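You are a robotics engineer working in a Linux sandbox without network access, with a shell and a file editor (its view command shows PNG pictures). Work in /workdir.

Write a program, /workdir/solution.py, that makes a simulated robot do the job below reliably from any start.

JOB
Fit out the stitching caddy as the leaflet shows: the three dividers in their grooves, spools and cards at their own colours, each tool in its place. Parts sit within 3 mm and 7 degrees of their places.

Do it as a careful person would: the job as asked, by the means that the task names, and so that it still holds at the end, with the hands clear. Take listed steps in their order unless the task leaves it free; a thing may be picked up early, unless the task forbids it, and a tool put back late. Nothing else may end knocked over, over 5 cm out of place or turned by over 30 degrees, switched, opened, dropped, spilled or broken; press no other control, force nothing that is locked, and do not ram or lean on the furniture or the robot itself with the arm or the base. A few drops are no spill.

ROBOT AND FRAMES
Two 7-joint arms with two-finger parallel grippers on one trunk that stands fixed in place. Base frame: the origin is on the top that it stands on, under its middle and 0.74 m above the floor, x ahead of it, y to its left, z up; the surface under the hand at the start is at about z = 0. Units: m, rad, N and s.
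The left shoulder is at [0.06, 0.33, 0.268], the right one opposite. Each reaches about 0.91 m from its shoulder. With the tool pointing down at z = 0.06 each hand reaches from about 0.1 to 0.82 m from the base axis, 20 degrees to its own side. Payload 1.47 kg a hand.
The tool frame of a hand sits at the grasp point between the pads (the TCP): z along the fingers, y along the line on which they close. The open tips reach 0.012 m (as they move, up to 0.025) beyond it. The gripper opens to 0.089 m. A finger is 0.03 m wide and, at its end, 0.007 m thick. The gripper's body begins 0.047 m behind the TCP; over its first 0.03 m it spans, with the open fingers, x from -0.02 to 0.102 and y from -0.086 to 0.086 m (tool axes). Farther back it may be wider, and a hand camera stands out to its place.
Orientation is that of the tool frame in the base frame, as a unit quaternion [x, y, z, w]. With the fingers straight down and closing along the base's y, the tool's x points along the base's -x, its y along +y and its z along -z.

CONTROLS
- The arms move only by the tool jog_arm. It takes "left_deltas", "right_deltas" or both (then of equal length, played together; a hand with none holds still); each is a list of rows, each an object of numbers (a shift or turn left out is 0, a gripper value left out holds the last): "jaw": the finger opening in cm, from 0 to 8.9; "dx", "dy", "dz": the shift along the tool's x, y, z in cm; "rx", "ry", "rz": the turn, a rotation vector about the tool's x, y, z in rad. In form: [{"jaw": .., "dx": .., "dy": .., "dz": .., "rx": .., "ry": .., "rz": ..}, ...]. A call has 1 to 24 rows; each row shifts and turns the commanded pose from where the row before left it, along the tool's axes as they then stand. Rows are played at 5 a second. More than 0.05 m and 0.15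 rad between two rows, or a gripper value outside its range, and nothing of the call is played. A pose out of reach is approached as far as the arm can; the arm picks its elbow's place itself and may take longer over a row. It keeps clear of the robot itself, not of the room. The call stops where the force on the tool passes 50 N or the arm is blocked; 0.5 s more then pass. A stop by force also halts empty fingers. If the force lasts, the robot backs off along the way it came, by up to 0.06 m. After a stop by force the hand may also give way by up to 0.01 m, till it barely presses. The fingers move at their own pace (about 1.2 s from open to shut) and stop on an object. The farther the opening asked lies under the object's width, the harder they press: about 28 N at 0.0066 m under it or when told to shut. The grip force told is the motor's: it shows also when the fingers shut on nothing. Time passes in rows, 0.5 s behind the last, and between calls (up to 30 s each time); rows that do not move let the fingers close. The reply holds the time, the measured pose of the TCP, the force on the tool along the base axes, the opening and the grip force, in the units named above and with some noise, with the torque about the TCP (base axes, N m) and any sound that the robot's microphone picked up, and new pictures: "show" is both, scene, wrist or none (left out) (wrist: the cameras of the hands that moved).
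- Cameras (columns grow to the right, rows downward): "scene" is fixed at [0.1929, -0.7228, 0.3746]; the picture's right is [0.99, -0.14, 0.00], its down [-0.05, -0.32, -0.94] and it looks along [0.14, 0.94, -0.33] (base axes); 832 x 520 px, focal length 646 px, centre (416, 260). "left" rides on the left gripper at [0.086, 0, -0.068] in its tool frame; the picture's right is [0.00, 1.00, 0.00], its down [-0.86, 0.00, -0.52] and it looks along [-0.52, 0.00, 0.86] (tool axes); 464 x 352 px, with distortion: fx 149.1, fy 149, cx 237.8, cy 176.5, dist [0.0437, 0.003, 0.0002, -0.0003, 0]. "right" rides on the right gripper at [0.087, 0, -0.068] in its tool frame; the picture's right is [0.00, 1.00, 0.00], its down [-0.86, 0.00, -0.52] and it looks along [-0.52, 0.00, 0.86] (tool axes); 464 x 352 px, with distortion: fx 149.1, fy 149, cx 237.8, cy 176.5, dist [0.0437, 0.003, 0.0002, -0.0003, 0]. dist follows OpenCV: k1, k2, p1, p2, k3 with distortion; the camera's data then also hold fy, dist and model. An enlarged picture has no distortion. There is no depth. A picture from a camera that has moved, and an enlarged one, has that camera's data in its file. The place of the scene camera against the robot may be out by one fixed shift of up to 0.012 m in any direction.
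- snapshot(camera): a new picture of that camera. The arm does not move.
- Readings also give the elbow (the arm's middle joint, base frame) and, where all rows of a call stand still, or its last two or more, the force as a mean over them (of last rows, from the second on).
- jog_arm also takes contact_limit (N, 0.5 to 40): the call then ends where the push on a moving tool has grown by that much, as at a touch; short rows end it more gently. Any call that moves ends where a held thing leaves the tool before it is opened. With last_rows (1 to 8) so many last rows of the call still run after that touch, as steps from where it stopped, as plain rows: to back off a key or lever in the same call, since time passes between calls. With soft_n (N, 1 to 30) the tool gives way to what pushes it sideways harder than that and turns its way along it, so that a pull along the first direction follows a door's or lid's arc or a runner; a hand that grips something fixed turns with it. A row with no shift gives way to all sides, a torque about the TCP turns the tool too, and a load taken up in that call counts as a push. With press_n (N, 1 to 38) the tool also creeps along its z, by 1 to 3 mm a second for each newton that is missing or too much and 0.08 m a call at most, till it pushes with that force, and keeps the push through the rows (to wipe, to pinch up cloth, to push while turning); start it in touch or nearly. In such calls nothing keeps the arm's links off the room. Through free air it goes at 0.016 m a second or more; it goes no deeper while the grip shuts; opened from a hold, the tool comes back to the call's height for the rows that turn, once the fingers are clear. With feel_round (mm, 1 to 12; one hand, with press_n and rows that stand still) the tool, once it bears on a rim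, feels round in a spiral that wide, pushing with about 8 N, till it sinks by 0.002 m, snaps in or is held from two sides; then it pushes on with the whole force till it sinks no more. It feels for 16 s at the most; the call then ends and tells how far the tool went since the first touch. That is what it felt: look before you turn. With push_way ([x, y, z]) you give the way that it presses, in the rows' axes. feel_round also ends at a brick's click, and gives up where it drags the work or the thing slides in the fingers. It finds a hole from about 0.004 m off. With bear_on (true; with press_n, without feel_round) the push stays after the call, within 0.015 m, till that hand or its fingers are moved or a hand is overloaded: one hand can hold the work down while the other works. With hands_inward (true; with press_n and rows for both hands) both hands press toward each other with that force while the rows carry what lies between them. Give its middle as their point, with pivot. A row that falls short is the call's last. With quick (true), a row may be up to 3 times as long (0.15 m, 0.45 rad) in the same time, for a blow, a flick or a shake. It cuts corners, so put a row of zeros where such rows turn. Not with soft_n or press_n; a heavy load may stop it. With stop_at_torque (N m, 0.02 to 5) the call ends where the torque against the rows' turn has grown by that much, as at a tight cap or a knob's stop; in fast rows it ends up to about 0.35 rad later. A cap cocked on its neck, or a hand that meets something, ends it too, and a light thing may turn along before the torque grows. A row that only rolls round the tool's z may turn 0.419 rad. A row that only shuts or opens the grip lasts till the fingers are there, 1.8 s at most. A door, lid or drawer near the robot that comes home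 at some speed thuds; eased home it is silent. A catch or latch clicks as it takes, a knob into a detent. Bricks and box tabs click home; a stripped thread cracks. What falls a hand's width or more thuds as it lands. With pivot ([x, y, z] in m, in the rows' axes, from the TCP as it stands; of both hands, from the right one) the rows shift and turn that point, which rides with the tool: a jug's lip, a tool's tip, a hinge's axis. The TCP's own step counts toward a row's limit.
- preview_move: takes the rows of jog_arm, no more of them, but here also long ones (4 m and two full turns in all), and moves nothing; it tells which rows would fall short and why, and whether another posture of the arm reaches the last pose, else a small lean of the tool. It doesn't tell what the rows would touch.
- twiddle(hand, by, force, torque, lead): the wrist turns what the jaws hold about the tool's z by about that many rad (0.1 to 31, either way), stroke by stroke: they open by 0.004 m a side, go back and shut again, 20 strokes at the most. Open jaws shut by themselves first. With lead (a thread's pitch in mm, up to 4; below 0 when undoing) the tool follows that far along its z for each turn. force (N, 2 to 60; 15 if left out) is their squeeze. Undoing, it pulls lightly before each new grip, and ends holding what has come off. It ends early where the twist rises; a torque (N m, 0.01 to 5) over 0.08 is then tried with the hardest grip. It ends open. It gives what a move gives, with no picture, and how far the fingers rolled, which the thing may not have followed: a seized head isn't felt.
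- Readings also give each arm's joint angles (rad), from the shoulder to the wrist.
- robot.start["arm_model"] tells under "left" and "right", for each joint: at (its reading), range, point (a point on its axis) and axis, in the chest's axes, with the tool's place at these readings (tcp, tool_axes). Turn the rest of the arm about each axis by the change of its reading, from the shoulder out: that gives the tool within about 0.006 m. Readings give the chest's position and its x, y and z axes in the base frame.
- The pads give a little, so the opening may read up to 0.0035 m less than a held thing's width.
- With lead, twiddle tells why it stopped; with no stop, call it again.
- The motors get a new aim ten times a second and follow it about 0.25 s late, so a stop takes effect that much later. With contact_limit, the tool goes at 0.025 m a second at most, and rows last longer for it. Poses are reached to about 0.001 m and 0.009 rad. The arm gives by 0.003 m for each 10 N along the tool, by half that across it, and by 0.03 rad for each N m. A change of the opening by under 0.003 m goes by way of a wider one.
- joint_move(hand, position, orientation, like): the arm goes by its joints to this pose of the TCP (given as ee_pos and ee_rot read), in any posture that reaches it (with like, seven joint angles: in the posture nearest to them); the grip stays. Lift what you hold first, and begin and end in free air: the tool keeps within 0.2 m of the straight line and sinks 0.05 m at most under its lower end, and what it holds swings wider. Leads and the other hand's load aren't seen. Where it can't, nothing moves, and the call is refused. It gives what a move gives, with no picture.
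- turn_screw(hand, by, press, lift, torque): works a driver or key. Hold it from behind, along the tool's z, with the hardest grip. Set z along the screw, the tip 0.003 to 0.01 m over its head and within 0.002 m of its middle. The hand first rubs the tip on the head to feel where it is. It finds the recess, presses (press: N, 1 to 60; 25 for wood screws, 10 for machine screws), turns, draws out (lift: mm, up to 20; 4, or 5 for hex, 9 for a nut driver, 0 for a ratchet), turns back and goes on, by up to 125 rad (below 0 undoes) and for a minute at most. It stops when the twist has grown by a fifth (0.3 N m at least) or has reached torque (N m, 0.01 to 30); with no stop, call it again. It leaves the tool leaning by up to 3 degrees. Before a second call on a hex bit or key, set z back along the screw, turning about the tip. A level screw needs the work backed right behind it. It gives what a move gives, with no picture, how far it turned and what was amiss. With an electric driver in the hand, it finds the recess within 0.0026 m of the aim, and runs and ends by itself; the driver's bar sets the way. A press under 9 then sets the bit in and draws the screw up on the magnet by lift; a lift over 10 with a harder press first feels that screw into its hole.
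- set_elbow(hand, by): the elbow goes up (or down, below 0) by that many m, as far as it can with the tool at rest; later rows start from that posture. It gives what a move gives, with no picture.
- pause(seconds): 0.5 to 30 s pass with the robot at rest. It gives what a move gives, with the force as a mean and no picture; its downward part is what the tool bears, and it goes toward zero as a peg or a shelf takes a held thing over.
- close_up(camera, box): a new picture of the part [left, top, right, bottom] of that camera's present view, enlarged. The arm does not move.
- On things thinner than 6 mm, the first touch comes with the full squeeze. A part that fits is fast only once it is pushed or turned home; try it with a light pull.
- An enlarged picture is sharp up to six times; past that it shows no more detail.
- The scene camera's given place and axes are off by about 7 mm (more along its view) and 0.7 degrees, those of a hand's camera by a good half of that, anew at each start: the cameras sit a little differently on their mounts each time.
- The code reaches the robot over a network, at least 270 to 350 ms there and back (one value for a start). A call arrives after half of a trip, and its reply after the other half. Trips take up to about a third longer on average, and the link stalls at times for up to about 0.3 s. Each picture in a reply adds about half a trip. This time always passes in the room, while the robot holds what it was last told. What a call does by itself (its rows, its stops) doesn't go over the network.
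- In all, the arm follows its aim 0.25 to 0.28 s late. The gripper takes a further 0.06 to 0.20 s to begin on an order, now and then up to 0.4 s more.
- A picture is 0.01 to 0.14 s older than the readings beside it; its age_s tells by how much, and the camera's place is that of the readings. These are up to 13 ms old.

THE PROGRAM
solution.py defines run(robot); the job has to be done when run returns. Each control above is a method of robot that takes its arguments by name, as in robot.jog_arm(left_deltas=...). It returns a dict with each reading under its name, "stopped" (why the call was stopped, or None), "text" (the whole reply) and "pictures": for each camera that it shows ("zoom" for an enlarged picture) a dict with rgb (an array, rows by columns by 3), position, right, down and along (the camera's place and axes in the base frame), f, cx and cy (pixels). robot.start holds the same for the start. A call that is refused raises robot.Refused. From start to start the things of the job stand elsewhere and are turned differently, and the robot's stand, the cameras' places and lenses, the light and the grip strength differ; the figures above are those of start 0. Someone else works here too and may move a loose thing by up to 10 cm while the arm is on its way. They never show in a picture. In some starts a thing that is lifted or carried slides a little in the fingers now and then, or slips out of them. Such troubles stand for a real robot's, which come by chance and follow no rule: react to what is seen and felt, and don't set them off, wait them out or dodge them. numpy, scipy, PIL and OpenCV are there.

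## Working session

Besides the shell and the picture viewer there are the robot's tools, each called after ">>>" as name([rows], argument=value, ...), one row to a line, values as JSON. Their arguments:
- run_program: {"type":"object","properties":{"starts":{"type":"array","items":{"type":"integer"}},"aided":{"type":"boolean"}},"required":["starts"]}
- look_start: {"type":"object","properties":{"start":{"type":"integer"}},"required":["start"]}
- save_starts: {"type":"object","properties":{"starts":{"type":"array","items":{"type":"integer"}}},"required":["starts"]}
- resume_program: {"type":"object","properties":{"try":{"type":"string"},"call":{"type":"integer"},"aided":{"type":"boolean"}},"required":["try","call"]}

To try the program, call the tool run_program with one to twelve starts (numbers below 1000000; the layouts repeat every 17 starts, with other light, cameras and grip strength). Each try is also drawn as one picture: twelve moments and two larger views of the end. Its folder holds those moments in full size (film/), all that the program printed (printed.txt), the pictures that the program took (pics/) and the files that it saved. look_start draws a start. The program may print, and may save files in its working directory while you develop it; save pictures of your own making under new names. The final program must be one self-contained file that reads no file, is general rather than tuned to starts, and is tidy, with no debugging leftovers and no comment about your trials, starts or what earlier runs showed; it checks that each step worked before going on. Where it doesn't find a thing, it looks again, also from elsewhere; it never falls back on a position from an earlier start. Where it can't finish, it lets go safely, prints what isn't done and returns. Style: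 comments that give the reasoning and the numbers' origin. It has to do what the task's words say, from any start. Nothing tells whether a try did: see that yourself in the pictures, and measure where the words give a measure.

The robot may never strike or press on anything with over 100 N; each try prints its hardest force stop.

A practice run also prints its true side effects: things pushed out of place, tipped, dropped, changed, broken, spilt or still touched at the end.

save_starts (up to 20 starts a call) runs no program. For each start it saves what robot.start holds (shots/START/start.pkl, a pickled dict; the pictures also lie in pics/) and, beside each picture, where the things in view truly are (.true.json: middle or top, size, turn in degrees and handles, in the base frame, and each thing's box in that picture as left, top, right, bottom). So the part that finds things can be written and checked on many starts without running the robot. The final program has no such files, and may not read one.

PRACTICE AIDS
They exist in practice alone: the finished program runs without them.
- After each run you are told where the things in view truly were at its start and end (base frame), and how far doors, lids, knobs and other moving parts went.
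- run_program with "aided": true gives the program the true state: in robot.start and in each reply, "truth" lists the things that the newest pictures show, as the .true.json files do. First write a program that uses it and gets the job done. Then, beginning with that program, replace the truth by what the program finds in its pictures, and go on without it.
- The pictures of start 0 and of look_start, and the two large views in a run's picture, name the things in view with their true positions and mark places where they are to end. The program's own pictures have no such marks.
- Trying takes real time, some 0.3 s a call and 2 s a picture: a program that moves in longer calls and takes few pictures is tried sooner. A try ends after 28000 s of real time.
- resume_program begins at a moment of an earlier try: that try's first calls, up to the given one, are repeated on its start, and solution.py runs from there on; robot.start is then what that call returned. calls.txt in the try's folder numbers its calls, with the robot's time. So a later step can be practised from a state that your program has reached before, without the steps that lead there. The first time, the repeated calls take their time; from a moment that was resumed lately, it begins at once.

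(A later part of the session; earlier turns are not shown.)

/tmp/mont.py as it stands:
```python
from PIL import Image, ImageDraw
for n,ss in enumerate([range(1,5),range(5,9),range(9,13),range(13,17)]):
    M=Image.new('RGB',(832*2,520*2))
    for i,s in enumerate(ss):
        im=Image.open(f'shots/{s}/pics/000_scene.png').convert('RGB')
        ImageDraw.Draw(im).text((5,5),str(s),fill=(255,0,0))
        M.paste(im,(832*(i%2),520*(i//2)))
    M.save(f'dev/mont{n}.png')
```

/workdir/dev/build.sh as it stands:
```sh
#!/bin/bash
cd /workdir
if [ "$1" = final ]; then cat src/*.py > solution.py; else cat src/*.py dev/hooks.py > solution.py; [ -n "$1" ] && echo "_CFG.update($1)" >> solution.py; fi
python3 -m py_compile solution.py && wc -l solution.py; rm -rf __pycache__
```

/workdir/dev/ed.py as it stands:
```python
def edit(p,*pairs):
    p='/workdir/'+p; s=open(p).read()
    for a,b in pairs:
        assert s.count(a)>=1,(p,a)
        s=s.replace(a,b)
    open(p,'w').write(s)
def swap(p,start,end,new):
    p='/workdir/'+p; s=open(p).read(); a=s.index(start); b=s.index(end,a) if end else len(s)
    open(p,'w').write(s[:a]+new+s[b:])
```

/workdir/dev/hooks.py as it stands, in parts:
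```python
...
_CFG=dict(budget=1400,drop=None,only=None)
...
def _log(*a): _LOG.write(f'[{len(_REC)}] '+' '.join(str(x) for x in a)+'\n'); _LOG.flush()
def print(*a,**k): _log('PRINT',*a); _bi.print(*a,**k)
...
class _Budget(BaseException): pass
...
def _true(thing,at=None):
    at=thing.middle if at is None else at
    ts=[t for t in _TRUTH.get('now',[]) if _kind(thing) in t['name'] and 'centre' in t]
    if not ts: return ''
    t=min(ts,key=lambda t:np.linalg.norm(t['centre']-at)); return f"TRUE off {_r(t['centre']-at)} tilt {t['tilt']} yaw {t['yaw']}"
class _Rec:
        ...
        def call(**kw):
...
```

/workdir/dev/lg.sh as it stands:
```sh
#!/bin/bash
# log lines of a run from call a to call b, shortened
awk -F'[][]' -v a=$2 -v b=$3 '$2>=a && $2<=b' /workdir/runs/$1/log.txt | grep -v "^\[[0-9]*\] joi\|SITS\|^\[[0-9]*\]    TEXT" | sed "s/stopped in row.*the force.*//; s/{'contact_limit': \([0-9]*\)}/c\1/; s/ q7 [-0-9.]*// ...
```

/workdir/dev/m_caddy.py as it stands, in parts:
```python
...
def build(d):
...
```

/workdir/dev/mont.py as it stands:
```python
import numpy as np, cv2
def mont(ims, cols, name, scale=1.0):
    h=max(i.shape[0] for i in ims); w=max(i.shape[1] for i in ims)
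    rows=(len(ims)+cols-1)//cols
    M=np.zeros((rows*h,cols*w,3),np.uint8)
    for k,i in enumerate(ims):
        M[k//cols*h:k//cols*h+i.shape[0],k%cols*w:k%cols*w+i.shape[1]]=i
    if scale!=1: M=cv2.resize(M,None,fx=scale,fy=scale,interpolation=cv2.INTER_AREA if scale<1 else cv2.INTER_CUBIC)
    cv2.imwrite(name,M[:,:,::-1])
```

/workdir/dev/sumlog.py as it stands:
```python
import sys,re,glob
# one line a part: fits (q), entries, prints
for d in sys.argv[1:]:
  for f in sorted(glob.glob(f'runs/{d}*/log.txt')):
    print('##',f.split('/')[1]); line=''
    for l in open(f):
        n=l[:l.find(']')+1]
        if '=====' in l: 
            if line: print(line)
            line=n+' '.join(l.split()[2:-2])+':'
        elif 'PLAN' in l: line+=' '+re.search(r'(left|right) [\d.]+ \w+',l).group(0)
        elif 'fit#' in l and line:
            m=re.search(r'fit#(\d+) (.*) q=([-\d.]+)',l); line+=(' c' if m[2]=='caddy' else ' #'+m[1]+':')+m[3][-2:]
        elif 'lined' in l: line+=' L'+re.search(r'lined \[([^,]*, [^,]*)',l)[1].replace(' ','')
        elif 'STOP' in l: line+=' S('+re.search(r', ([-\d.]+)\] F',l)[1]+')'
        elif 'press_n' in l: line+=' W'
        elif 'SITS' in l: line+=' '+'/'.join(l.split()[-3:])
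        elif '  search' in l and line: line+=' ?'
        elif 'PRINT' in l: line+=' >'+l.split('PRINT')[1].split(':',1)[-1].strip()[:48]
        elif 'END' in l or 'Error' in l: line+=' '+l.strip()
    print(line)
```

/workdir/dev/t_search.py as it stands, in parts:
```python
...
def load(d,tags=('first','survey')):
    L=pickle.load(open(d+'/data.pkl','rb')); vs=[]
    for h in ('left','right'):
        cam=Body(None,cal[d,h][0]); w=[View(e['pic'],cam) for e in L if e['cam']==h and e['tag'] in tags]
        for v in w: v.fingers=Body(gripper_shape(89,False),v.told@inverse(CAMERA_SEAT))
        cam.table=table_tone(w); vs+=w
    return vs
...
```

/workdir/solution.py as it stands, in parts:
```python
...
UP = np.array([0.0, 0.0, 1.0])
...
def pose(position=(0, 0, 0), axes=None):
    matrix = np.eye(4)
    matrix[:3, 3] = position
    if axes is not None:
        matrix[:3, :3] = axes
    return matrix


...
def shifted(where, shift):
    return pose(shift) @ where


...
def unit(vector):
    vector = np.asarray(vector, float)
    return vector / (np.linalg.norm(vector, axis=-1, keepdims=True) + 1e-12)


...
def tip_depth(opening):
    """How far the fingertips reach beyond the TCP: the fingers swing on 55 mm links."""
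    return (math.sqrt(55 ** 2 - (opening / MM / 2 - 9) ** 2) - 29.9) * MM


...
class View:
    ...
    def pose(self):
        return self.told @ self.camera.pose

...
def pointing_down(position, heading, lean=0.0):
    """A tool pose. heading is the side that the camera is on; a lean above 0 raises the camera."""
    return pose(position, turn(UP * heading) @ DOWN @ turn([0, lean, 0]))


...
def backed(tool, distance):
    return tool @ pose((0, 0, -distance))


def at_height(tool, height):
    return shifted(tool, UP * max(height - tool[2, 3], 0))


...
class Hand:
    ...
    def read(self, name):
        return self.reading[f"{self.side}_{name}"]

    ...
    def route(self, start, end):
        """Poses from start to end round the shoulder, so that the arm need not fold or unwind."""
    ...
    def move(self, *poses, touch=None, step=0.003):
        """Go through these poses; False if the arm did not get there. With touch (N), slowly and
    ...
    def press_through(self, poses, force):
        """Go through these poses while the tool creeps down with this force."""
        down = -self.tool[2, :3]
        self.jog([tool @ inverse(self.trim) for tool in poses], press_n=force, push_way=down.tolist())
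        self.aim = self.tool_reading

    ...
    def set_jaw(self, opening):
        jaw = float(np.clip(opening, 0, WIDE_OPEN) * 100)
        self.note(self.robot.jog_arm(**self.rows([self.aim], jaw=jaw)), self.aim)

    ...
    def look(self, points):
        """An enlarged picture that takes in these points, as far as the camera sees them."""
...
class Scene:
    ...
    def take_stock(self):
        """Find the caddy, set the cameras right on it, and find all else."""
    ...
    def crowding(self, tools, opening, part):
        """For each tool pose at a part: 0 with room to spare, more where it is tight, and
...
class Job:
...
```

```bash
cd /workdir; cat dev/t_opt.py; cat dev/lib.py; cat dev/hooks.py
```

```text
from lib import *
R=Run(sys.argv[1]); n=int(sys.argv[2]); k=max(j for j,(_,s) in enumerate(R.states) if s['n']<=n)
job=R.job(k); sc=job.scene; part=next(p for p in sc.parts if p.name==R.states[k][0] and not p.seated); print(part.name,R.states[k][1]['n'],part.middle.round(3),part.pose[:3,2].round(2))
t=time.time()
for plans,finish in job.options(part):
    plans=sorted(plans,key=lambda p:p.cost); print(finish.__name__,len(plans),f'{time.time()-t:.1f}s'); t=time.time()
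    for r in plans[:int(sys.argv[3]) if len(sys.argv)>3 else 3]:
        k=r.start@r.grip.tool; print('  ',r.hand.side,round(r.cost,2),'g',round(r.grip.cost,2),'pick',(k[:3,3]*1000).round(),r.hand.polar(k).round(2),k[:3,2].round(2),'place',(r.place[:3,3]*1000).round(),r.hand.polar(r.place).round(2),r.place[:3,2].round(2))
import pickle,glob,json,sys,re,time,os
for f in sorted(glob.glob('/workdir/src/*.py')): exec(compile(open(f).read(),f,'exec'))
from mont import mont
def draw(v,bodies,others=(),scale=2,col=(0,255,255),im=None):
    if im is None: im=cv2.resize(v.rgb,None,fx=scale,fy=scale,interpolation=cv2.INTER_CUBIC)
    for b in bodies:
        P,_,sh=b.shape.all_edges(carry(inverse(b.pose),v.pose[:3,3])); P=carry(b.pose,P[sh]); px,ins=v.project(P)
        k=np.flatnonzero(ins); k=k[~v.hidden(P[k],{*bodies,*others})]
        for u in px[k]: cv2.circle(im,tuple(np.round(((u+0.5)*scale-0.5)*8).astype(int)),6,col,-1,cv2.LINE_AA,3)
    return im
class Run:
    """Recorded run: views and states."""
    def __init__(s,name):
        s.start,s.rec=pickle.load(open(f'/workdir/runs/{name}/rec.pkl','rb')); s.fits,s.states=pickle.load(open(f'/workdir/runs/{name}/fits.pkl','rb')); s.name=name
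    def view(s,d,cam=None):
        p=s.rec[d['idx']][2]['pictures']['zoom']; p={**p,'rgb':cv2.imdecode(p['rgb'],1)}
        if cam is None: cam=Body(where=d['cam']); cam.table=d['table']
        v=View(p,cam); v.fingers=Body(gripper_shape(round(d['opening']),False),d['tool']); v.idx=d['idx']; return v
    def view_at(s,i,state=-1):
        side=s.rec[i][1]['camera']; cp,tb,_=s.states[state][1]['cams'][side]
        r=next(s.rec[k][2] for k in range(i,-1,-1) if isinstance(s.rec[k][2],dict) and side+'_opening' in s.rec[k][2])
        v=s.view(dict(idx=i,cam=cp,table=tb,opening=r[side+'_opening']*1000,tool=np.eye(4))); v.fingers.pose=v.told@inverse(CAMERA_SEAT); return v
    def job(s,k=0,st=None):
        class R: start=s.start; Refused=ValueError
        job=Job(R()); sc=job.scene; st=st or s.states[k][1]
        for t,(n,p,lost,seated) in zip([sc.caddy,sc.divider_rack,sc.card_rack,*sc.parts],st['things']): t.pose,t.lost=p,lost; t.seated=seated
        for side,h in sc.hands.items(): h.camera.pose,h.camera.table,h.trim=st['cams'][side]
        if st.get('air') is not None: sc.free_air=np.unpackbits(st['air']).reshape(sc.free_air.shape)>0
        elif st.get('views'):
            vs=[s.view(d,sc.hands[s.rec[d['idx']][1]['camera']].camera) for d in st['views']]
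            s0=s.states[0][1]; keep=[(t,t.pose,t.lost) for t in sc.parts]
            for t,(n,p,lost,_) in zip(sc.parts,s0['things'][3:]): t.pose,t.lost=p,lost
            sc.map_free_air(vs)
            for t,p,l in keep: t.pose,t.lost=p,l
        for t,p in zip(sc.parts,st.get('home') or [x[1] for x in s.states[0][1]['things'][3:]]): t.home=p
        return job


# ======================= development hooks (not part of the program) =======================
import pickle as _pk, time as _time, traceback as _tb, os as _os, builtins as _bi
_LOG=open('log.txt','w'); _REC=[]; _N=[0]; _T0=_time.process_time(); _TRUTH={}
_CFG=dict(budget=1400,drop=None,only=None)
def _cpu(): return round(_time.process_time()-_T0)
def _log(*a): _LOG.write(f'[{len(_REC)}] '+' '.join(str(x) for x in a)+'\n'); _LOG.flush()
def print(*a,**k): _log('PRINT',*a); _bi.print(*a,**k)
def _r(x,n=1,k=1000): return np.round(np.asarray(x,float)*k,n).tolist()
def _p(P): return f'{_r(P[:3,3])} rot {_r(np.degrees(rotation_of(P)),1,1)}'
class _Budget(BaseException): pass
def _kind(thing): return {'spool':'spool','card':'card'}.get(thing.name.split()[-1],thing.name)
def _true(thing,at=None):
    at=thing.middle if at is None else at
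    ts=[t for t in _TRUTH.get('now',[]) if _kind(thing) in t['name'] and 'centre' in t]
    if not ts: return ''
    t=min(ts,key=lambda t:np.linalg.norm(t['centre']-at)); return f"TRUE off {_r(t['centre']-at)} tilt {t['tilt']} yaw {t['yaw']}"
class _Rec:
    def __init__(s,robot): s._r=robot; s.start=robot.start; s.Refused=robot.Refused
    def __getattr__(s,name):
        def call(**kw):
            if len(_REC)>_CFG['budget']: raise _Budget()
            try: r=getattr(s._r,name)(**kw)
            except s.Refused as e: _REC.append((name,kw,('refused',str(e)))); _log(name,'REFUSED',str(e)[:200]); raise
            c={k:v for k,v in r.items() if k not in('pictures','arm_model')}
            c['pictures']={k:{**p,'rgb':cv2.imencode('.png',np.asarray(p['rgb']))[1]} for k,p in (r.get('pictures') or {}).items()}
            _REC.append((name,kw,c))
            if name=='close_up' and r.get('truth'): _TRUTH['now']=r['truth']
            if name in('jog_arm','joint_move'):
                h=kw.get('hand') or ('left' if 'left_deltas' in kw else 'right')
                _log(name[:3],h[0],len(kw.get(h+'_deltas',[])),{k:v for k,v in kw.items() if k in('contact_limit','press_n','soft_n','feel_round')} or '','t',r['clock'],_r(r[h+'_ee_pos']),'F',r[h+'_wrist_force'],'o',_r(r[h+'_opening']),r[h+'_gripper_force'],'q7',r[h+'_joint angles'][6],('STOP '+r['stopped'][:(40 if 'as much as was asked' in r['stopped'] else 300)]) if r['stopped'] else '',('SOUND '+str(r['sound'])) if r.get('sound') else '')
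                if r['stopped'] and 'as much as was asked' not in r['stopped']: _log('   TEXT',[l for l in r['text'].split('\n') if not l.startswith(('left','right','chest','clock'))])
            elif name=='preview_move' and 'fall short' in r['text']: _log('preview',r['text'][:230].replace('\n',' '))
            return r
        return call
def _overlay(v,bodies,others,text):
    im=cv2.resize(v.rgb,None,fx=1.5,fy=1.5,interpolation=cv2.INTER_CUBIC)
    for b in bodies:
        P,_,sh=b.shape.all_edges(carry(inverse(b.pose),v.pose[:3,3])); P=carry(b.pose,P[sh]); px,ins=v.project(P)
        k=np.flatnonzero(ins); k=k[~v.hidden(P[k],{*bodies,*others})]
        for u in px[k]: cv2.circle(im,tuple(np.round(((u+0.5)*1.5-0.5)*8).astype(int)),7,(0,255,255),-1,cv2.LINE_AA,3)
    cv2.putText(im,text,(4,16),0,0.55,(255,0,0),2); return im
_FITS=[]; _SEARCHES=[]; _STATES=[]; _JOB=[]; _AIR=[]
_vinit=View.__init__
def _vi(s,*a,**k): _vinit(s,*a,**k); s.idx=len(_REC)-1
View.__init__=_vi
def _vd(v): return dict(idx=v.idx,cam=v.camera.pose.copy(),table=getattr(v.camera,'table',None),tool=v.fingers.pose,opening=float(np.abs(v.fingers.shape.corners[:8,1]).min()*2000))
def _state(sc): return dict(n=len(_REC),things=[(t.name,None if t.pose is None else t.pose.copy(),t.lost,getattr(t,'seated',None)) for t in [sc.caddy,sc.divider_rack,sc.card_rack,*sc.parts]],home=[p.home for p in sc.parts],cams={k:(h.camera.pose.copy(),getattr(h.camera,'table',None),h.trim) for k,h in sc.hands.items()},air=_AIR[0] if _AIR else None)
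def _keep(views,thing,name,q,P,doubt,others):
    _N[0]+=1
    _FITS.append(dict(n=_N[0],name=name,q=q,start=P,pose=thing.pose.copy(),doubt=doubt,views=[_vd(v) for v in views],others=[(getattr(o,'name',''),o.pose.copy()) for o in others]))
    _os.makedirs('ov',exist_ok=True); cv2.imwrite(f'ov/{_N[0]:03d}.jpg',_overlay(views[-1],[thing],others,f'{_N[0]} {name} {q:.2f}')[:,:,::-1])
_lock=lock_on
def lock_on(views,thing,doubt,others=(),tries=4,**kw):
    P=thing.pose.copy(); q=_lock(views,thing,doubt,others,tries,**kw)
    if tries>1 and views:
        name=getattr(thing,'name','trial'); _keep(views,thing,name,q,P,doubt,others)
        _log(f'  fit#{_N[0]}',name,f'q={q:.2f}',f'col={colour_score(views,thing.shape,thing.pose[None],0.05)[0]:.2f}','moved',_p(inverse(P)@thing.pose),_true(thing) if name!='trial' else '')
    return q
_met=edges_met
def edges_met(views,thing,others): q=_met(views,thing,others); _log('  met',f'{q:.2f}'); return q
def _wrap(cls,name,after=None,before=None):
    f=getattr(cls,name)
    def g(self,*a,**k):
        if before: before(self,*a,**k)
        r=f(self,*a,**k)
        if after: after(self,r,*a,**k)
        return r
    setattr(cls,name,g)
def _found(sc,r,part,views,*a,**k):
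    _log('  search',part.name,len(views),[(round(float(m),2),round(q,2),_r(carry(p,part.shape.middle),0),round(math.degrees(tilt_of(p)))) for m,q,p in r[:4]],'cpu',_cpu(),_true(part,carry(r[0].pose,part.shape.middle)) if r else '')
    _SEARCHES.append(dict(n=len(_REC),name=part.name,index=sc.parts.index(part),views=[_vd(v) for v in views],found=[tuple(f) for f in r],state=_state(sc)))
    if r and views and len(views)<6: _keep(views,Body(part.shape,r[0].pose),'found '+part.name,r[0].share,r[0].pose,None,sc.known(part)); _log(f'  fit#{_N[0]} found q={r[0].share:.2f}')
_wrap(Scene,'findings',_found)
_wrap(Scene,'calibrate',lambda s,r,h,*a:_log('CAL',h.side,r,_p(h.camera.pose),'caddy',_p(s.caddy.pose)))
_wrap(Scene,'locate',lambda s,r,t,*a:_log('LOC',t.name,r,_p(t.pose) if t.pose is not None else '','cpu',_cpu()))
_wrap(Scene,'map_free_air',lambda s,r,*a:_AIR.append(np.packbits(s.free_air)))
def _plan(s,r,p):
    r,f=r; k=r.start@r.grip.tool
    _log('PLAN',p.name,r.hand.side,round(r.cost,2),f.__name__,'pick',_r(k[:3,3],0),_r(r.hand.polar(k),2,1),'place',_r(r.place[:3,3],0),_r(r.hand.polar(r.place),2,1),'z',_r(k[:3,2],2,1),_r(r.place[:3,2],2,1),'gap',r.grip.gap,'cpu',_cpu())
_wrap(Job,'choose',_plan,before=lambda s,p,*a:_STATES.append((p.name,_state(s.scene))))
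_wrap(Job,'fit_in',before=lambda s,p:_log('=====',p.name,'cpu',_cpu()))
_wrap(Job,'inspect',before=lambda s:_log('=====','inspect','cpu',_cpu()))
_wrap(Job,'__init__',lambda s,r,*a:_JOB.append(s))
_wrap(Scene,'sits',lambda s,r,p,*a:_log('SITS',p.name,r,_r(np.linalg.norm(p.middle-carry(s.seat(p),p.shape.middle))),round(math.degrees(tilt_of(p.pose)),1)))
_wrap(Job,'sight',lambda s,r,h,*a:_log('  miss',_r(s.miss(h),2),'in hand',_p(h.in_hand@pose(axes=DOWN))))
_wrap(Job,'line_up',lambda s,r,h,*a:_log('  lined',_r(s.miss(h),2)))
# letting go on the way, to practise finding and taking up what has fallen
_DROPPED=set(); _carry_over=Job.carry_over
def _co(self,hand,place):
    part=hand.part; cfg=_CFG['drop']
    if not cfg or id(part) in _DROPPED: return _carry_over(self,hand,place)
    _DROPPED.add(id(part)); rng=np.random.default_rng(int(abs(self.scene.caddy.pose[0,3])*1e6)+len(_DROPPED))
    if rng.random()>cfg: return _carry_over(self,hand,place)
    move=hand.move
    def cut(*poses,touch=None,**k):
        if touch or len(poses)<2: return move(*poses,touch=touch,**k)
        hand.move=move; steps=hand.steps(poses,0.02,0.09); n=max(1,int(len(steps)*rng.uniform(0.1,1.0)))
        while n>20: hand.jog(steps[:18]); steps=steps[18:]; n-=18
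        steps=steps[:n+2]; rows=hand.rows(steps); rs=rows[f'{hand.side}_deltas']
        rs[max(0,n-2)]['jaw']=hand.grip.width*100+0.6
        _log('DROP',part.name); hand.part=None; hand.note(hand.robot.jog_arm(**rows),steps[-1]); hand.part=None; part.pose=hand.tool@hand.in_hand; part.lost=True
        raise Setback('let go for practice')
    hand.move=cut
    try: return _carry_over(self,hand,place)
    finally: hand.__dict__.pop('move',None)
Job.carry_over=_co
_run=run
def run(robot):
    try: _run(_Rec(robot))
    except _Budget: _log('BUDGET'); _bi.print('budget')
    except Exception: _log(_tb.format_exc()); _bi.print(_tb.format_exc()[-900:])
    finally:
        st={k:v for k,v in robot.start.items()}
        _pk.dump((st,_REC),open('rec.pkl','wb')); _pk.dump((_FITS,_STATES),open('fits.pkl','wb')); _pk.dump(_SEARCHES,open('searches.pkl','wb'))
        import resource as _rs; _log('END cpu',_cpu(),'MB',_rs.getrusage(_rs.RUSAGE_SELF).ru_maxrss//1000)
```

```bash
cd /workdir; python3 dev/sumlog.py 018_start3 | cut -c1-200 | head -80; python3 dev/sumlog.py 018_start6 | cut -c1-200 | head -90
```

```text
## 018_start3
[45]short divider: left 0.91 set_in #21:91 #22:93 >let go for practice #23:24 #24:43 ? #25:35 ? #26:84 >no hand can take it where it is
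[95]short divider: left 1.34 set_in #27:89 #28:90 >let go for practice #29:19 #30:42 ? #31:39 ? #32:85 >no hand can take it where it is
[144]blue spool: left 0.23 set_in #33:81 #34:79 c83 #36:77 c80 #38:79 L-0.38,0.47 S(62.3) c83 #40:83 True/1.0/0.1
[171]green spool: left 2.03 set_in #41:93 #42:85 >let go for practice #43:21 #44:00 ? ? #45:71 left 2.9 set_down #46:81 #47:78 S(36.9) #48:20 #49:00 ? ? #50:77 left 0.35 set_down #51:76 #52:70 S(31.8)
[407]yellow spool: left 2.07 set_in #68:93 #69:87 >let go for practice #70:22 #71:00 ? ? #72:84 left 0.04 set_in #73:87 #74:88 c81 #76:79 c76 #78:77 L-0.38,0.15 S(62.5) c75 #80:88 True/0.8/0.1
[482]red spool: left 1.6 set_in #81:90 #82:91 >let go for practice #83:14 #84:85 ? #85:87 ? #86:87 left 1.6 set_in #87:89 #88:90 c84 #90:88 c79 #92:84 L-0.88,-0.05 S(62.0) c85 #94:79 True/1.1/0.3
[559]teal card: right 0.06 set_in #95:88 #96:83 >let go for practice #97:35 #98:36 #99:28 #100:89 #101:89 #102:86 ? #103:86 #104:87 #105:87 ? #106:87 right 0.07 set_in #107:88 #108:82 c81 #110:88 c78 
[636]orange card: right 0.08 set_in #117:92 #118:86 >let go for practice #119:36 #120:33 #121:34 #122:28 #123:26 #124:28 ? ? #125:36 ? ? #126:41 #127:40 #128:39 #129:39 #130:26 #131:23 #132:27 ? ? #13
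[818]purple card: right 0.31 set_in #152:91 #153:83 >let go for practice #154:31 #155:37 #156:29 #157:29 #158:29 #159:28 ? #160:23 #161:18 #162:21 ? #163:76 left 7.18 hand_over #164:82 #165:76 #166:59
[979]pink card: right 0.33 set_in #187:93 #188:83 c85 #190:90 c72 #192:81 L0.53,0.3 S(68.4) c62 #194:80 #195:57 #196:26 True/0.5/0.2
[1008]thimble: right 0.93 set_in #197:60 #198:59 >let go for practice #199:39 #200:00 ? ? #201:67 right 0.64 set_in #202:64 #203:63 c83 #205:82 c70 #207:95 L0.86,0.68 S(57.2) c70 #209:87 True/1.3/0.9
[1087]needle case: left 0.54 set_in #210:93 #211:89 >let go for practice #212:43 #213:00 ? #214:27 ? #215:84 right 0.01 set_in #216:86 #217:87 c80 #219:80 c78 #221:76 L0.38,-0.04 S(80.7) c69 #223:89 T
[1163]pincushion: left 0.06 set_in #224:95 #225:96 c84 #227:86 c83 #229:77 L-0.53,0.1 S(52.4) c68 #231:95 True/1.2/0.7
[1193]inspect: c83 #233:89 True/0.3/0.4 #234:83 True/0.3/1.0 #235:80 True/0.5/1.0 #236:89 True/0.6/1.4 #237:70 #238:85 #239:71 False/2.5/7.3 #240:80 #241:77 #242:53 True/0.4/0.3 #243:86 #244:55 #245:8
[1205]short divider: #252:24 #253:40 ? ? #254:85 >no hand can take it where it is
[1238]short divider: #255:17 #256:45 ? #257:33 ? #258:85 >no hand can take it where it is
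[1269]teal card: #259:56 #260:82 #261:41 #262:26 #263:24 #264:30 ? #265:62 #266:84 #267:31 ? #268:84 right 0.3 set_in #269:84 #270:86 c81 #272:92 c78 #274:83 L0.36,0.51 S(68.3) c72 #276:84 #277:84 #27
[1332]inspect: c84 #280:87 True/0.6/0.4 #281:87 True/0.5/1.1 #282:83 True/0.8/1.1 #283:86 True/0.7/1.4 #284:78 #285:69 #286:78 True/1.1/0.6 #287:80 #288:78 #289:51 True/0.5/0.2 #290:85 #291:54 #292:85
[1344]short divider: #299:17 #300:33 ? ? #301:86 >no hand can take it where it is
[1377]short divider: #302:18 #303:46 ? #304:49 ? #305:85 >no hand can take it where it is
[1408]inspect: c82 #307:89 True/0.4/0.8 #308:84 True/0.4/1.0 #309:83 True/0.7/0.8 #310:89 True/0.6/1.2 #311:75 #312:67 #313:77 True/1.2/0.4 #314:81 #315:83 #316:57 True/0.6/0.5 #317:87 #318:50 #319:86
[1420]short divider: #326:17 #327:32 ? ? #328:84 >no hand can take it where it is
[1452]short divider: #329:17 #330:45 ? #331:41 ? #332:84 >no hand can take it where it is
[1483]inspect: c83 #334:91 True/0.6/0.5 #335:81 True/0.4/1.0 #336:82 True/0.8/1.0 #337:88 True/0.7/1.3 #338:81 #339:70 #340:80 True/0.9/0.5 #341:81 #342:79 #343:60 True/0.4/0.3 #344:83 #345:56 #346:82
[1495]short divider: #353:18 #354:35 ? ? #355:85 >no hand can take it where it is
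[1527]short divider: #356:13 #357:42 ? #358:36 ? #359:84 >no hand can take it where it is
[1558]inspect: c83 #361:86 True/0.3/0.4 #362:85 True/0.2/0.9 #363:84 True/0.5/1.0 #364:91 True/0.6/1.4 #365:82 #366:70 #367:81 True/1.0/0.6 #368:81 #369:78 #370:52 True/0.5/0.1 #371:85 #372:51 #373:84
## 018_start6
[41]short divider: left 1.7 set_in #18:94 #19:91 >let go for practice #20:24 #21:34 ? #22:36 ? #23:88 >no hand can take it where it is
[90]short divider: left 3.04 set_in #24:96 #25:92 >let go for practice #26:22 #27:37 ? ? #28:87 >no hand can take it where it is
[139]blue spool: left 1.32 set_in #29:91 #30:84 c79 #32:75 c88 #34:73 L0.09,-0.01 S(83.0) W S(60.7) c88 #36:85 True/0.8/0.2
[169]green spool: left 4.31 set_in #37:94 #38:44 >it is not where it was #39:15 #40:00 ? ? #41:87 left 3.99 set_in #42:94 #43:92 >let go for practice #44:20 #45:00 ? ? #46:78 left 2.92 set_in #47:91 #
[291]yellow spool: left 1.79 set_in #55:93 #56:89 >let go for practice #57:25 #58:00 ? #59:14 ? #60:87 left 0.72 set_in #61:91 #62:88 c75 #64:79 c82 #66:78 L0.45,0.11 S(62.3) c76 #68:88 True/0.9/0.0
[365]red spool: left 4.31 set_in #69:95 #70:88 c78 #72:84 c67 #74:81 L-0.03,0.42 S(61.0) c67 #76:85 True/0.9/0.4
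[391]teal card: left 1.36 set_in #77:97 #78:92 >let go for practice #79:37 #80:44 #81:36 #82:93 #83:73 #84:71 ? #85:88 #86:89 #87:88 ? #88:89 left 1.36 set_in #89:92 #90:93 c85 #92:80 c79 #94:82 L0.76
[465]orange card: left 1.48 set_in #99:94 #100:95 >let go for practice #101:39 #102:39 #103:36 #104:33 #105:42 #106:28 ? ? #107:62 >no hand can take it where it is
[512]purple card: left 1.29 set_in #108:95 #109:88 c71 #111:90 c60 #113:69 L0.97,-0.08 S(70.3) c68 #115:89 #116:35 #117:55 True/0.6/0.2
[541]pink card: left 0.72 set_in #118:94 #119:84 c78 #121:94 c61 #123:74 L-0.12,0.5 S(66.9) c57 #125:92 #126:24 #127:33 True/0.7/0.2
[571]thimble: left 2.73 set_in #128:78 #129:79 >let go for practice #130:53 #131:00 ? ? ? #132:74 left 3.07 set_in #133:84 #134:71 c64 #136:87 S(88.7) c65 #138:84 L-0.12,-0.72 S(88.6) W S(70.8) W S(69
[665]needle case: left 0.3 set_in #141:97 #142:94 >let go for practice #143:39 #144:09 ? #145:03 ? #146:93 right 0.12 set_down #147:93 #148:94 S(28.5) #149:00 #150:03 ? ? #151:86 right 1.04 set_down #
[1055]pincushion: left 4.46 set_in #180:00 #181:99 >let go for practice #182:41 #183:00 ? ? #184:98 left 0.98 set_down #185:97 #186:92 S(45.3) #187:51 #188:00 ? ? #189:99 left 3.95 set_in #190:99 #191
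[1190]inspect: c85 #199:87 True/0.9/0.2 #200:90 True/1.0/0.4 #201:84 True/1.0/0.3 #202:88 True/0.7/1.4 #203:85 #204:85 #205:84 True/0.3/0.3 #206:81 #207:70 #208:79 True/0.9/1.0 #209:84 #210:53 #211:86
[1202]short divider: #214:28 #215:38 ? #216:32 ? #217:88 >no hand can take it where it is
[1233]short divider: #218:28 #219:43 ? ? #220:88 >no hand can take it where it is
[1264]orange card: #221:36 #222:37 #223:32 #224:35 #225:25 #226:30 ? ? #227:63 >no hand can take it where it is
[1295]pink card: #228:59 #229:53 #230:87 #231:23 #232:20 #233:19 ? #234:38 #235:34 #236:76 ? #237:76 left 0.77 set_in #238:77 #239:74 c73 #241:91 c67 #243:44 >it is not in the fingers as it was S(60.4
[1415]needle case: #261:00 #262:02 ? ? #263:93 left 0.02 set_down #264:93 #265:92 S(27.2) #266:00 #267:09 ? #268:11 ? #269:89 left 1.01 set_down #270:92 #271:89 S(31.0) #272:00 #273:03 ? ? #274:93 lef
[1841]inspect: c86 #305:88 True/0.8/0.2 #306:89 True/0.8/0.5 #307:81 True/0.7/1.1 #308:87 True/0.7/1.4 #309:82 #310:83 #311:84 True/0.6/0.4 #312:74 #313:61 #314:72 True/0.8/0.5 #315:81 #316:53 #317:50
[1853]short divider: #320:29 #321:33 ? #322:36 ? #323:88 >no hand can take it where it is
[1884]short divider: #324:29 #325:39 ? ? #326:89 >no hand can take it where it is
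[1915]orange card: #327:36 #328:36 #329:32 #330:38 #331:30 #332:33 ? ? #333:59 >no hand can take it where it is
[1946]needle case: #334:00 #335:00 ? ? #336:92 right 1.15 set_down #337:94 #338:86 S(30.8) #339:00 #340:02 ? ? #341:96 left 0.01 set_down #342:92 #343:85 S(26.6) #344:40 #345:05 ? ? #346:91 left 1.04 
```

```bash
cd /workdir; ls runs/018_start3 runs/018_start6 | head -40; cat dev/ov.py; python3 dev/ov.py 018_start3 26,32 2; cp dev/a.png dev/b.png;  python3 dev/ov.py 018_start6 23,28,107,146 2
```

```text
runs/018_start3:
calls.txt
film
film.png
fits.pkl
log.txt
ov
pics
printed.txt
rec.pkl
searches.pkl
solution.py

runs/018_start6:
calls.txt
film
film.png
fits.pkl
log.txt
ov
pics
printed.txt
rec.pkl
searches.pkl
solution.py
import sys,cv2,glob
from mont import mont
d=sys.argv[1]; ids=[]
for a in sys.argv[2].split(','):
    ids+=list(range(int(a.split('-')[0]),int(a.split('-')[-1])+1))
ims=[cv2.imread(f'runs/{d}/ov/{i:03d}.jpg') for i in ids]; ims=[i[:,:,::-1] for i in ims if i is not None]
cols=int(sys.argv[3]) if len(sys.argv)>3 else 3
mont(ims,cols,'dev/a.png',min(1,1800/cols/696))
```

View /workdir/dev/b.png

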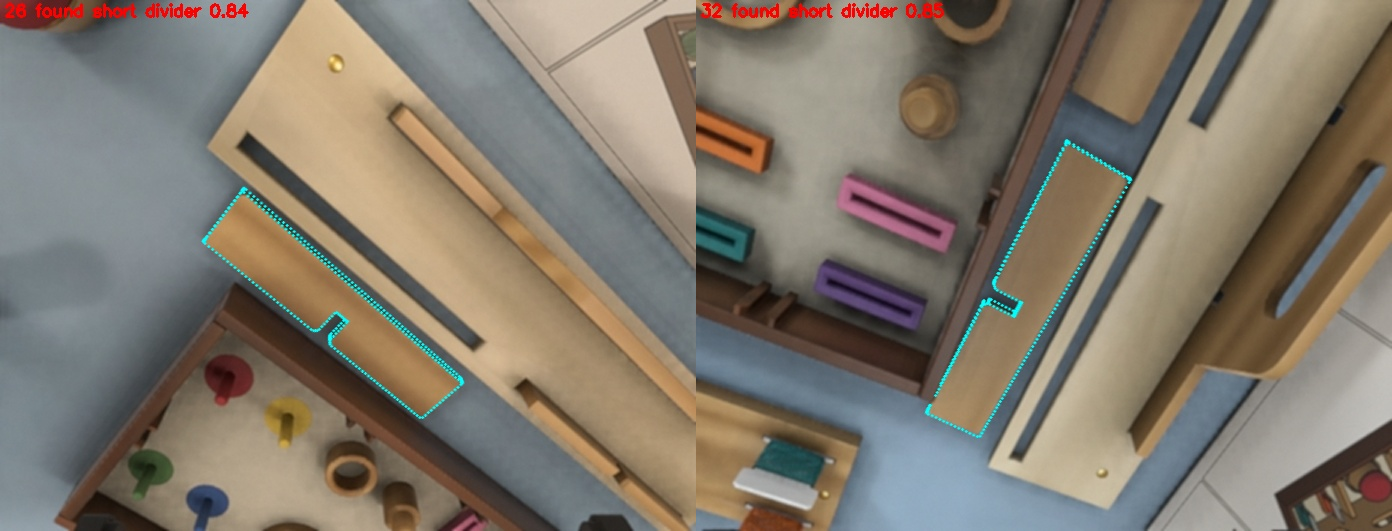

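View /workdir/dev/a.png

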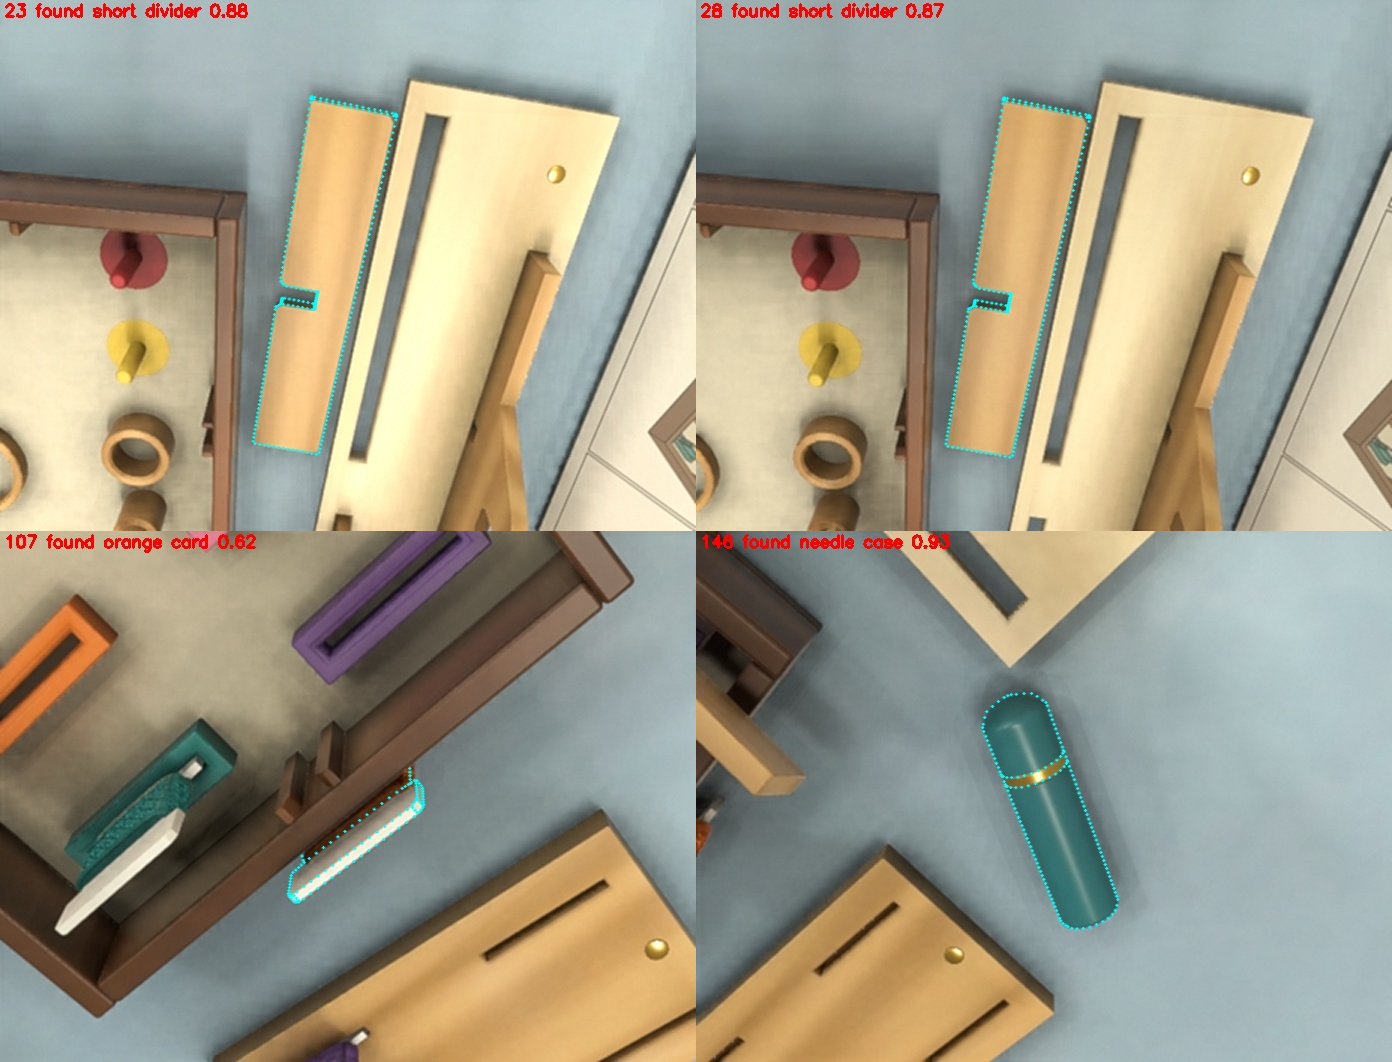

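```bash
cd /workdir; sed -n 1,6p runs/018_start3/calls.txt | cut -c1-200; sed -n 88,100p runs/018_start3/calls.txt | cut -c1-160; dev/lg.sh 018_start3 85 97 200; python3 -c "import mujoco" 2>&1 | tail -1; nproc; free -g | head -2
```

```text
1 1.3 s jog_arm
2 2.3 s jog_arm
3 6.4 s joint_move
4 6.7 s close_up
5 7.1 s close_up
6 7.6 s close_up
88 189.8 s jog_arm
89 190.1 s close_up
90 190.6 s preview_move
91 193.8 s jog_arm
92 194.1 s close_up
93 194.6 s preview_move
94 197.9 s jog_arm
95 198.2 s close_up
96 214.8 s jog_arm
97 217.2 s joint_move
98 217.5 s preview_move
99 217.8 s preview_move
100 219.8 s jog_arm
[85] jog l 3  [400.9,104.1,199.2] F [-1.0,-0.5,0.4] o 88.6 0.1  
[88] jog l 12  [396.1,95.5,180.2] F [-0.3,0.5,-1.1] o 88.6 0.1  
[91] jog l 12  [408.1,98.6,199.1] F [1.0,0.2,-0.1] o 88.6 0.0  
[94] jog l 12  [407.4,110.3,180.8] F [0.0,1.1,0.5] o 88.6 0.0  
[95]   fit#25 trial q=0.35 moved [1.0,1.2,-2.8] rot [-1.9,-1.6,-0.7] 
[95]   search short divider 3 [(0.67,0.84,[399.0,104.0,3.0],91),(0.6,0.75,[399.0,104.0,3.0],88),(0.5,0.62,[399.0,104.0,6.0],107),(0.5,0.63,[398.0,104.0,4.0],77)] cpu 82 TRUE off [0.2,-1.0,-0.0] tilt 9
[95]   fit#26 found q=0.84
[95] PRINT short divider: no hand can take it where it is
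[95] ===== short divider cpu 90
[96] jog l 3  [406.2,110.5,201.2] F [-0.2,-0.1,0.2] o 88.6 0.1  
2
               total        used        free      shared  buff/cache   available
Mem:               3           0           3           0           0           3
```

```bash
cd /workdir; python3 dev/t_opt.py 018_start6 718 2; python3 dev/t_opt.py 018_start6 512 2
```

```text
needle case 713 [0.349 0.184 0.009] [0.38 0.92 0.  ]
set_in 0 1.3s
set_down 0 3.3s
set_down 24 1.5s
   right 0.12 g 0.0 pick [349. 184.  26.] [1.06 0.59 0.12] [ 0.  0. -1.] place [400.  52.  31.] [0.84 0.51 0.2 ] [ 0.  0. -1.]
   right 0.13 g 0.0 pick [349. 184.  26.] [1.06 0.59 0.12] [ 0.  0. -1.] place [250.  52.  31.] [ 1.11  0.43 -0.06] [ 0.  0. -1.]
purple card 512 [0.208 0.192 0.023] [0. 0. 1.]
set_in 16 1.1s
   left 1.29 g 0.0 pick [212. 192.  64.] [-0.73  0.21  0.74] [-0.3  -0.   -0.96] place [302. 280.  72.] [-0.2   0.25  0.28] [-0.29 -0.02 -0.96]
   left 2.25 g 0.0 pick [216. 192.  66.] [-0.72  0.21  0.73] [-0.52 -0.   -0.85] place [306. 280.  74.] [-0.2   0.25  0.27] [-0.52 -0.04 -0.85]
hand_over 0 0.0s
set_down 80 2.6s
   left 1.3 g 0.0 pick [212. 192.  64.] [-0.73  0.21  0.74] [-0.3  -0.   -0.96] place [404.  50.  69.] [-0.68  0.44  0.16] [-0.26  0.15 -0.96]
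   left 1.3 g 0.0 pick [212. 192.  64.] [-0.73  0.21  0.74] [-0.3  -0.   -0.96] place [404.  50.  69.] [-0.68  0.44  0.16] [-0.26  0.15 -0.96]
set_down 0 0.5s
```

```bash
cd /workdir; cat > dev/res.py <<'EOF'
"""res.py RUN call [cfg] [script]: build solution.py that takes up the recorded state of that run at the last planning moment <= call."""
import sys,pickle,base64,zlib,subprocess
run,n=sys.argv[1],int(sys.argv[2]); cfg=sys.argv[3] if len(sys.argv)>3 else ''
start,rec=pickle.load(open(f'/workdir/runs/{run}/rec.pkl','rb')); fits,states=pickle.load(open(f'/workdir/runs/{run}/fits.pkl','rb'))
name,st=[s for s in states if s[1]['n']<=n][-1]
lens={k:{**{a:b for a,b in p.items() if a!='rgb'},'shape':p['rgb'].shape} for k,p in start['pictures'].items()}
subprocess.run(['/workdir/dev/build.sh']+([cfg] if cfg else []))
with open('/workdir/solution.py','a') as f:
    f.write(f"\nimport base64,zlib\n_RESUME.append(_pk.loads(zlib.decompress(base64.b64decode({base64.b64encode(zlib.compress(pickle.dumps((name,st,lens))))!r}))))\n")
    if len(sys.argv)>4: f.write(open(sys.argv[4]).read())
print(name,'resume at call',st['n']+st.get('base',0))
EOF
python3 - <<'EOF'
import sys; sys.path.insert(0,'/workdir/dev')
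from ed import *
edit('/workdir/dev/hooks.py',
("_run=run\ndef run(robot):\n    try: _run(_Rec(robot))",
"""_RESUME=[]; _stock=Scene.take_stock
def _take(sc):
    if not _RESUME: return _stock(sc)
    name,st,_=_RESUME[0]
    for t,(n,p,lost,seated) in zip([sc.caddy,sc.divider_rack,sc.card_rack,*sc.parts],st['things']): t.pose,t.lost,t.seated=p,lost,seated
    for side,h in sc.hands.items(): h.camera.pose,h.camera.table,h.trim=st['cams'][side]
    sc.free_air=np.unpackbits(st['air']).reshape(sc.free_air.shape)>0; _AIR.append(st['air'])
    for t,p in zip(sc.parts,st['home']): t.home=p
Scene.take_stock=_take
_fit_in=Job.fit_in
def _fi(job,part):
    if _CFG['only'] and not any(w in part.name for w in _CFG['only']): return
    r=_fit_in(job,part)
    if _CFG.get('count'):
        _CFG['count']-=1
        if not _CFG['count']: raise _Budget()
    return r
Job.fit_in=_fi
_run=run
def run(robot):
    r=_Rec(robot)
    if _RESUME:
        r.start={**r.pause(seconds=0.5),'pictures':{k:{**p,'rgb':np.zeros(p['shape'],np.uint8)} for k,p in _RESUME[0][2].items()}}
    try: _run(r)"""),
("st={k:v for k,v in robot.start.items()}","st={k:v for k,v in r.start.items()}"))
EOF
cat > /tmp/x1.py <<'EOF'
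def _exp(robot):
    job=Job(robot); sc=job.scene; sc.take_stock(); part=sc.parts[0]; hand=sc.hands['left']
    d=part.pose[:3,0]*np.sign(part.pose[1,0]); d[2]=0; d=unit(d)
    spot=part.middle+d*0.05; hand.set_jaw(0)
    for force in (2,4):
        tool=backed(pointing_down((*spot[:2],0.006),math.atan2(d[1],d[0])),tip_depth(0))
        _log('crowd',sc.crowding([tool],0,part))
        hand.move(*hand.route(hand.tool,at_height(tool,0.135))); hand.move(shifted(tool,UP*0.012),touch=8); hand.move(shifted(tool,-UP*0.004),touch=2)
        hand.press_through([hand.tool]*3+[shifted(hand.tool,d*s) for s in np.arange(1,11)*0.003],force)
        hand.move(shifted(hand.tool,UP*0.1)); hand.set_jaw(0.08); hand.look(part.cloud); _log('TRUE',force,_true(part)); hand.set_jaw(0)
        spot=spot+d*0.015
_run=_exp
EOF
python3 dev/res.py 018_start3 95 "" /tmp/x1.py
```

```text
2089 solution.py
short divider resume at call 95Traceback (most recent call last):
  File "<stdin>", line 3, in <module>
  File "/workdir/dev/ed.py", line 2, in edit
    p='/workdir/'+p; s=open(p).read()
                       ~~~~^^^
FileNotFoundError: [Errno 2] No such file or directory: '/workdir//workdir/dev/hooks.py'
```

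>>> resume_program(try="018_start3", call=95, aided=true)

```text
start 3: the program crashed; ended at 199 s after 0 calls; force stops 0; side effects: none; picture: runs/019_start3/film.png
truly, at the start (base frame, m): stitching caddy middle [0.305, 0.03, 0.021], turned -90.0 degrees; handle divider middle [0.476, 0.03, 0.037], turned -90.0 degrees; short divider middle [0.43, 0.113, 0.014], turned -90.0 degrees; short divider middle [0.43, -0.053, 0.014], turned -90.0 degrees; silk spool middle [0.396, 0.331, 0.02], turned 81.0 degrees; silk spool middle [0.114, 0.143, 0.02], turned 80.0 degrees; silk spool middle [0.205, 0.262, 0.02], turned -31.0 degrees; silk spool middle [0.291, 0.241, 0.02], turned -41.0 degrees; floss card middle [0.259, -0.203, 0.023], turned -90.0 degrees; floss card middle [0.259, -0.157, 0.023], turned -90.0 degrees; floss card middle [0.331, -0.203, 0.023], turned -90.0 degrees; floss card middle [0.331, -0.157, 0.023], turned -90.0 degrees; barrel pincushion middle [0.431, 0.263, 0.024], turned 27.0 degrees; needle case middle [0.193, 0.065, 0.034], turned 63.0 degrees; steel thimble middle [0.478, -0.31, 0.011], turned -30.0 degrees; caddy leaflet middle [0.613, 0.008, 0.133], turned -91.0 degrees
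truly, at the end (base frame, m): stitching caddy middle [0.305, 0.03, 0.021], turned -90.0 degrees; handle divider middle [0.476, 0.03, 0.037], turned -90.0 degrees; short divider middle [0.402, 0.104, 0.003], turned -92.0 degrees; short divider middle [0.43, -0.053, 0.014], turned -90.0 degrees; silk spool middle [0.396, 0.331, 0.02], turned 81.0 degrees; silk spool middle [0.114, 0.143, 0.02], turned 80.0 degrees; silk spool middle [0.205, 0.262, 0.02], turned -31.0 degrees; silk spool middle [0.291, 0.241, 0.02], turned -41.0 degrees; floss card middle [0.259, -0.203, 0.023], turned -90.0 degrees; floss card middle [0.259, -0.157, 0.023], turned -90.0 degrees; floss card middle [0.331, -0.203, 0.023], turned -90.0 degrees; floss card middle [0.331, -0.157, 0.023], turned -90.0 degrees; barrel pincushion middle [0.431, 0.263, 0.024], turned 27.0 degrees; needle case middle [0.193, 0.065, 0.034], turned 63.0 degrees; steel thimble middle [0.478, -0.31, 0.011], turned -30.0 degrees; caddy leaflet middle [0.613, 0.008, 0.133], turned -91.0 degrees
OlKQXlLAoLdtjhGiYTma7AR2TZKcu5t5zEHs7AxbYbg+iHKeIChgBiQxvl7C5l+/g+QwejZgLfWE4hj9IbZOCTKsUzPPEivWZg+oh75HSSdHEo1TTRRG2q/MLcdju1LOdOf6ejAq6K/HJDRiZ2qEj5EBHKICOINp5u+jknAJmmYCE/IeCNukAUPxIwEHXUnmUhd5nRcwfvYilILA9CEfFGsWVbe4An+KPJVNC+tmuWdJsFKJhjPz2lNmuCVkmtOAkQ2GyFzg5wIZfCVR9froymLz/5wxkIiefC3+1yLmFR8zilxFetRhJzHng/xxySO2CU2oF0+YPU3SYMhdDxP2pkMmvcJIMAPfEmxJKDpTtCcKGZovSrb3UrgpTQzSMkW3vglFqT4VBQFI7aOWU+CRZigd1ngXiCJRw4xo6K0LeeiVjALJUXv4Dh49Bh9i8M45xo3CwcJQkFYOj/ji08rZuwsnYJccJG5otKg7b1UErY+S3d6En0xPhQqa+6BR/A1X6knJQRNIxwS61g6PexmPpCHiqrZC6G9p3JTToM5L8kkWwOfQoD7Qrs0zk72spSZ9BE1EnnNRNy3YUxmxPaUQQZru6flKeXZMiQzTMcYrJnMxwIbMbqMYISMbaH0n38p3eU/V3hIkK6MSNujCmoxZYB4N+hNPGdvWtc+2glYEki+2dD9aY7ZzpXZf0bNeEaGJ5qjhqIa4BkdoM36RWDaPmzQjjUDa5ALlm4nNVkV5X1480nNQtXIyx8Dgm2wV75B4LOraTkb0cwSXTGJYn02mIs4Gqnu0JNlA1vxtYliKKmnW50WznDTer1L5DpBA46NkqCZ5m8ImgD86HTLcruzyFt0mIMSOm382eXGQkdNIWSSjA0l5gu79RUnfnUN/+prvNGEw3EK1isz0QmZnXPgcZebMexXiE2G7Z9s6A/kuOXOxxaDq+6CTQB4GW7TFfCI3aLrgAeCB4BDuPA04W8wXgcEGBjXAN0DkPdM4VNY8nFDXuFlHUJzME7UIgItqaeTQYszZeQoxdtAnOAMPhLdDLmIBd1LKdVTo7r9SGwnbqqule31DYHtRZhjhsF8Ib/3bN2xw9GTHYbrCuQLPruHYJmUEqFQOhiE002+Pvu8WrFhjT7sXQKV6G7oZASEpUzUGdNcNHmDZH2Y1hoRJn9bDIIcrBJ4eyeiu02Z18RzE23DDFdsUeRLzN0bPmLbsTXCjiq7XDUxbZ8CdQqdk0Yrup7aCV54KTjpSdmui+vAE0Ok7vzJAJ88HKW7qMshkDw8mbAzCCvKwizPa4m6DGYru8xZpD/xZ2t115YiEafBy28zqHOaao2HU7HT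+Q5wwpsys/kG5o7eWAVeIvLOjZHkpVdk9SHoby7knFXXeDFqKhvtEXG7wB2zXfpDb9UXWJbihENozjOvu2TIM8xUYpd4jpEL4DH2Zl6AbMpDhrgcqJCF7H9shvr5gXyYY3hV16JwmQrdszls5NJCMy1DU7zi9cW0gbeA3b2RjRDzNiF6mfFOIM0k2JZIGFFXo5kcGn/AJs6Ns66kcDuz1I+IQ6IuqKo6TEXMNSLfQEuFCsnRBOVKQev7I+wWHBggULFixYsGDBggULFixYsGDBggULFixYsGDBggULFixYsGDBggULFixYsGDBggULFixYsGDBggULFixYsGDBQgjL8nopP7wN3tJZC7xDmnrVl1VUV3jJz6zamvqqhqqaam9lVmWfcegub2Xfxd5rvEPG2cbZQejflDEl37vkbuWYvXJQUVHRlWRLWfmfcQiKXDIm99wv+24evuIl/LcLqtfYNn2B77nv06+YHe9jcsWmXnVVUysbjMufNsqGEBTwZr9tL71470H/UeeBF/5q3+lXdZcLyCyvmR1DP/X8p6t233rPfRv8A/GrHz1/53Zc/37/r37ectCvKFAyo6Z6avwC1j+9a/JtV+3Ao1umvLt/2pd+7+Hekx/61TtKAbYp3rGFi66ZQtCUUTYHpHmKfiDNBam2UJF6lUytmFzvHYvXD/nm5eabzoWariyprfCOz8oYX2gfZ1/snaVWh4nKV3Vb+jPb+Dv77sSfTzvv8PKPn/NDVQ/NXbbLfO0OI63S6xpaqwFc8pPrhw9dd6HfbO2u+2NR4YCSLzAtB1/XcPZy6X4em65d9QR6YUwLlBWYdj3kGVtYuuZCAlq9M/+xAvAwrd4p/WhlTyFS6WpFyiyvqje68V6h6w759aqnoF3X4m8XTtvUsLQS/3jM4C8+uXhoqAIiaNZrZk15xQxvU++6kvKqEvgRas3HK+uecb2yctqNUOr4Ytv47TalKTNnVExJqiWfnTD94dkrd+D5sgLv4IxNvfoPxB+Yb8l/No+Y/eMzJ4daUr0hsy351Y7xpf0mfkErZCK+YdKz/v89lkRLqieoVKAFnigtuXbxeRnZV7ykb8lZi70X/D/e7uHL'))))
    ^^^^^^^
NameError: name '_RESUME' is not defined
```

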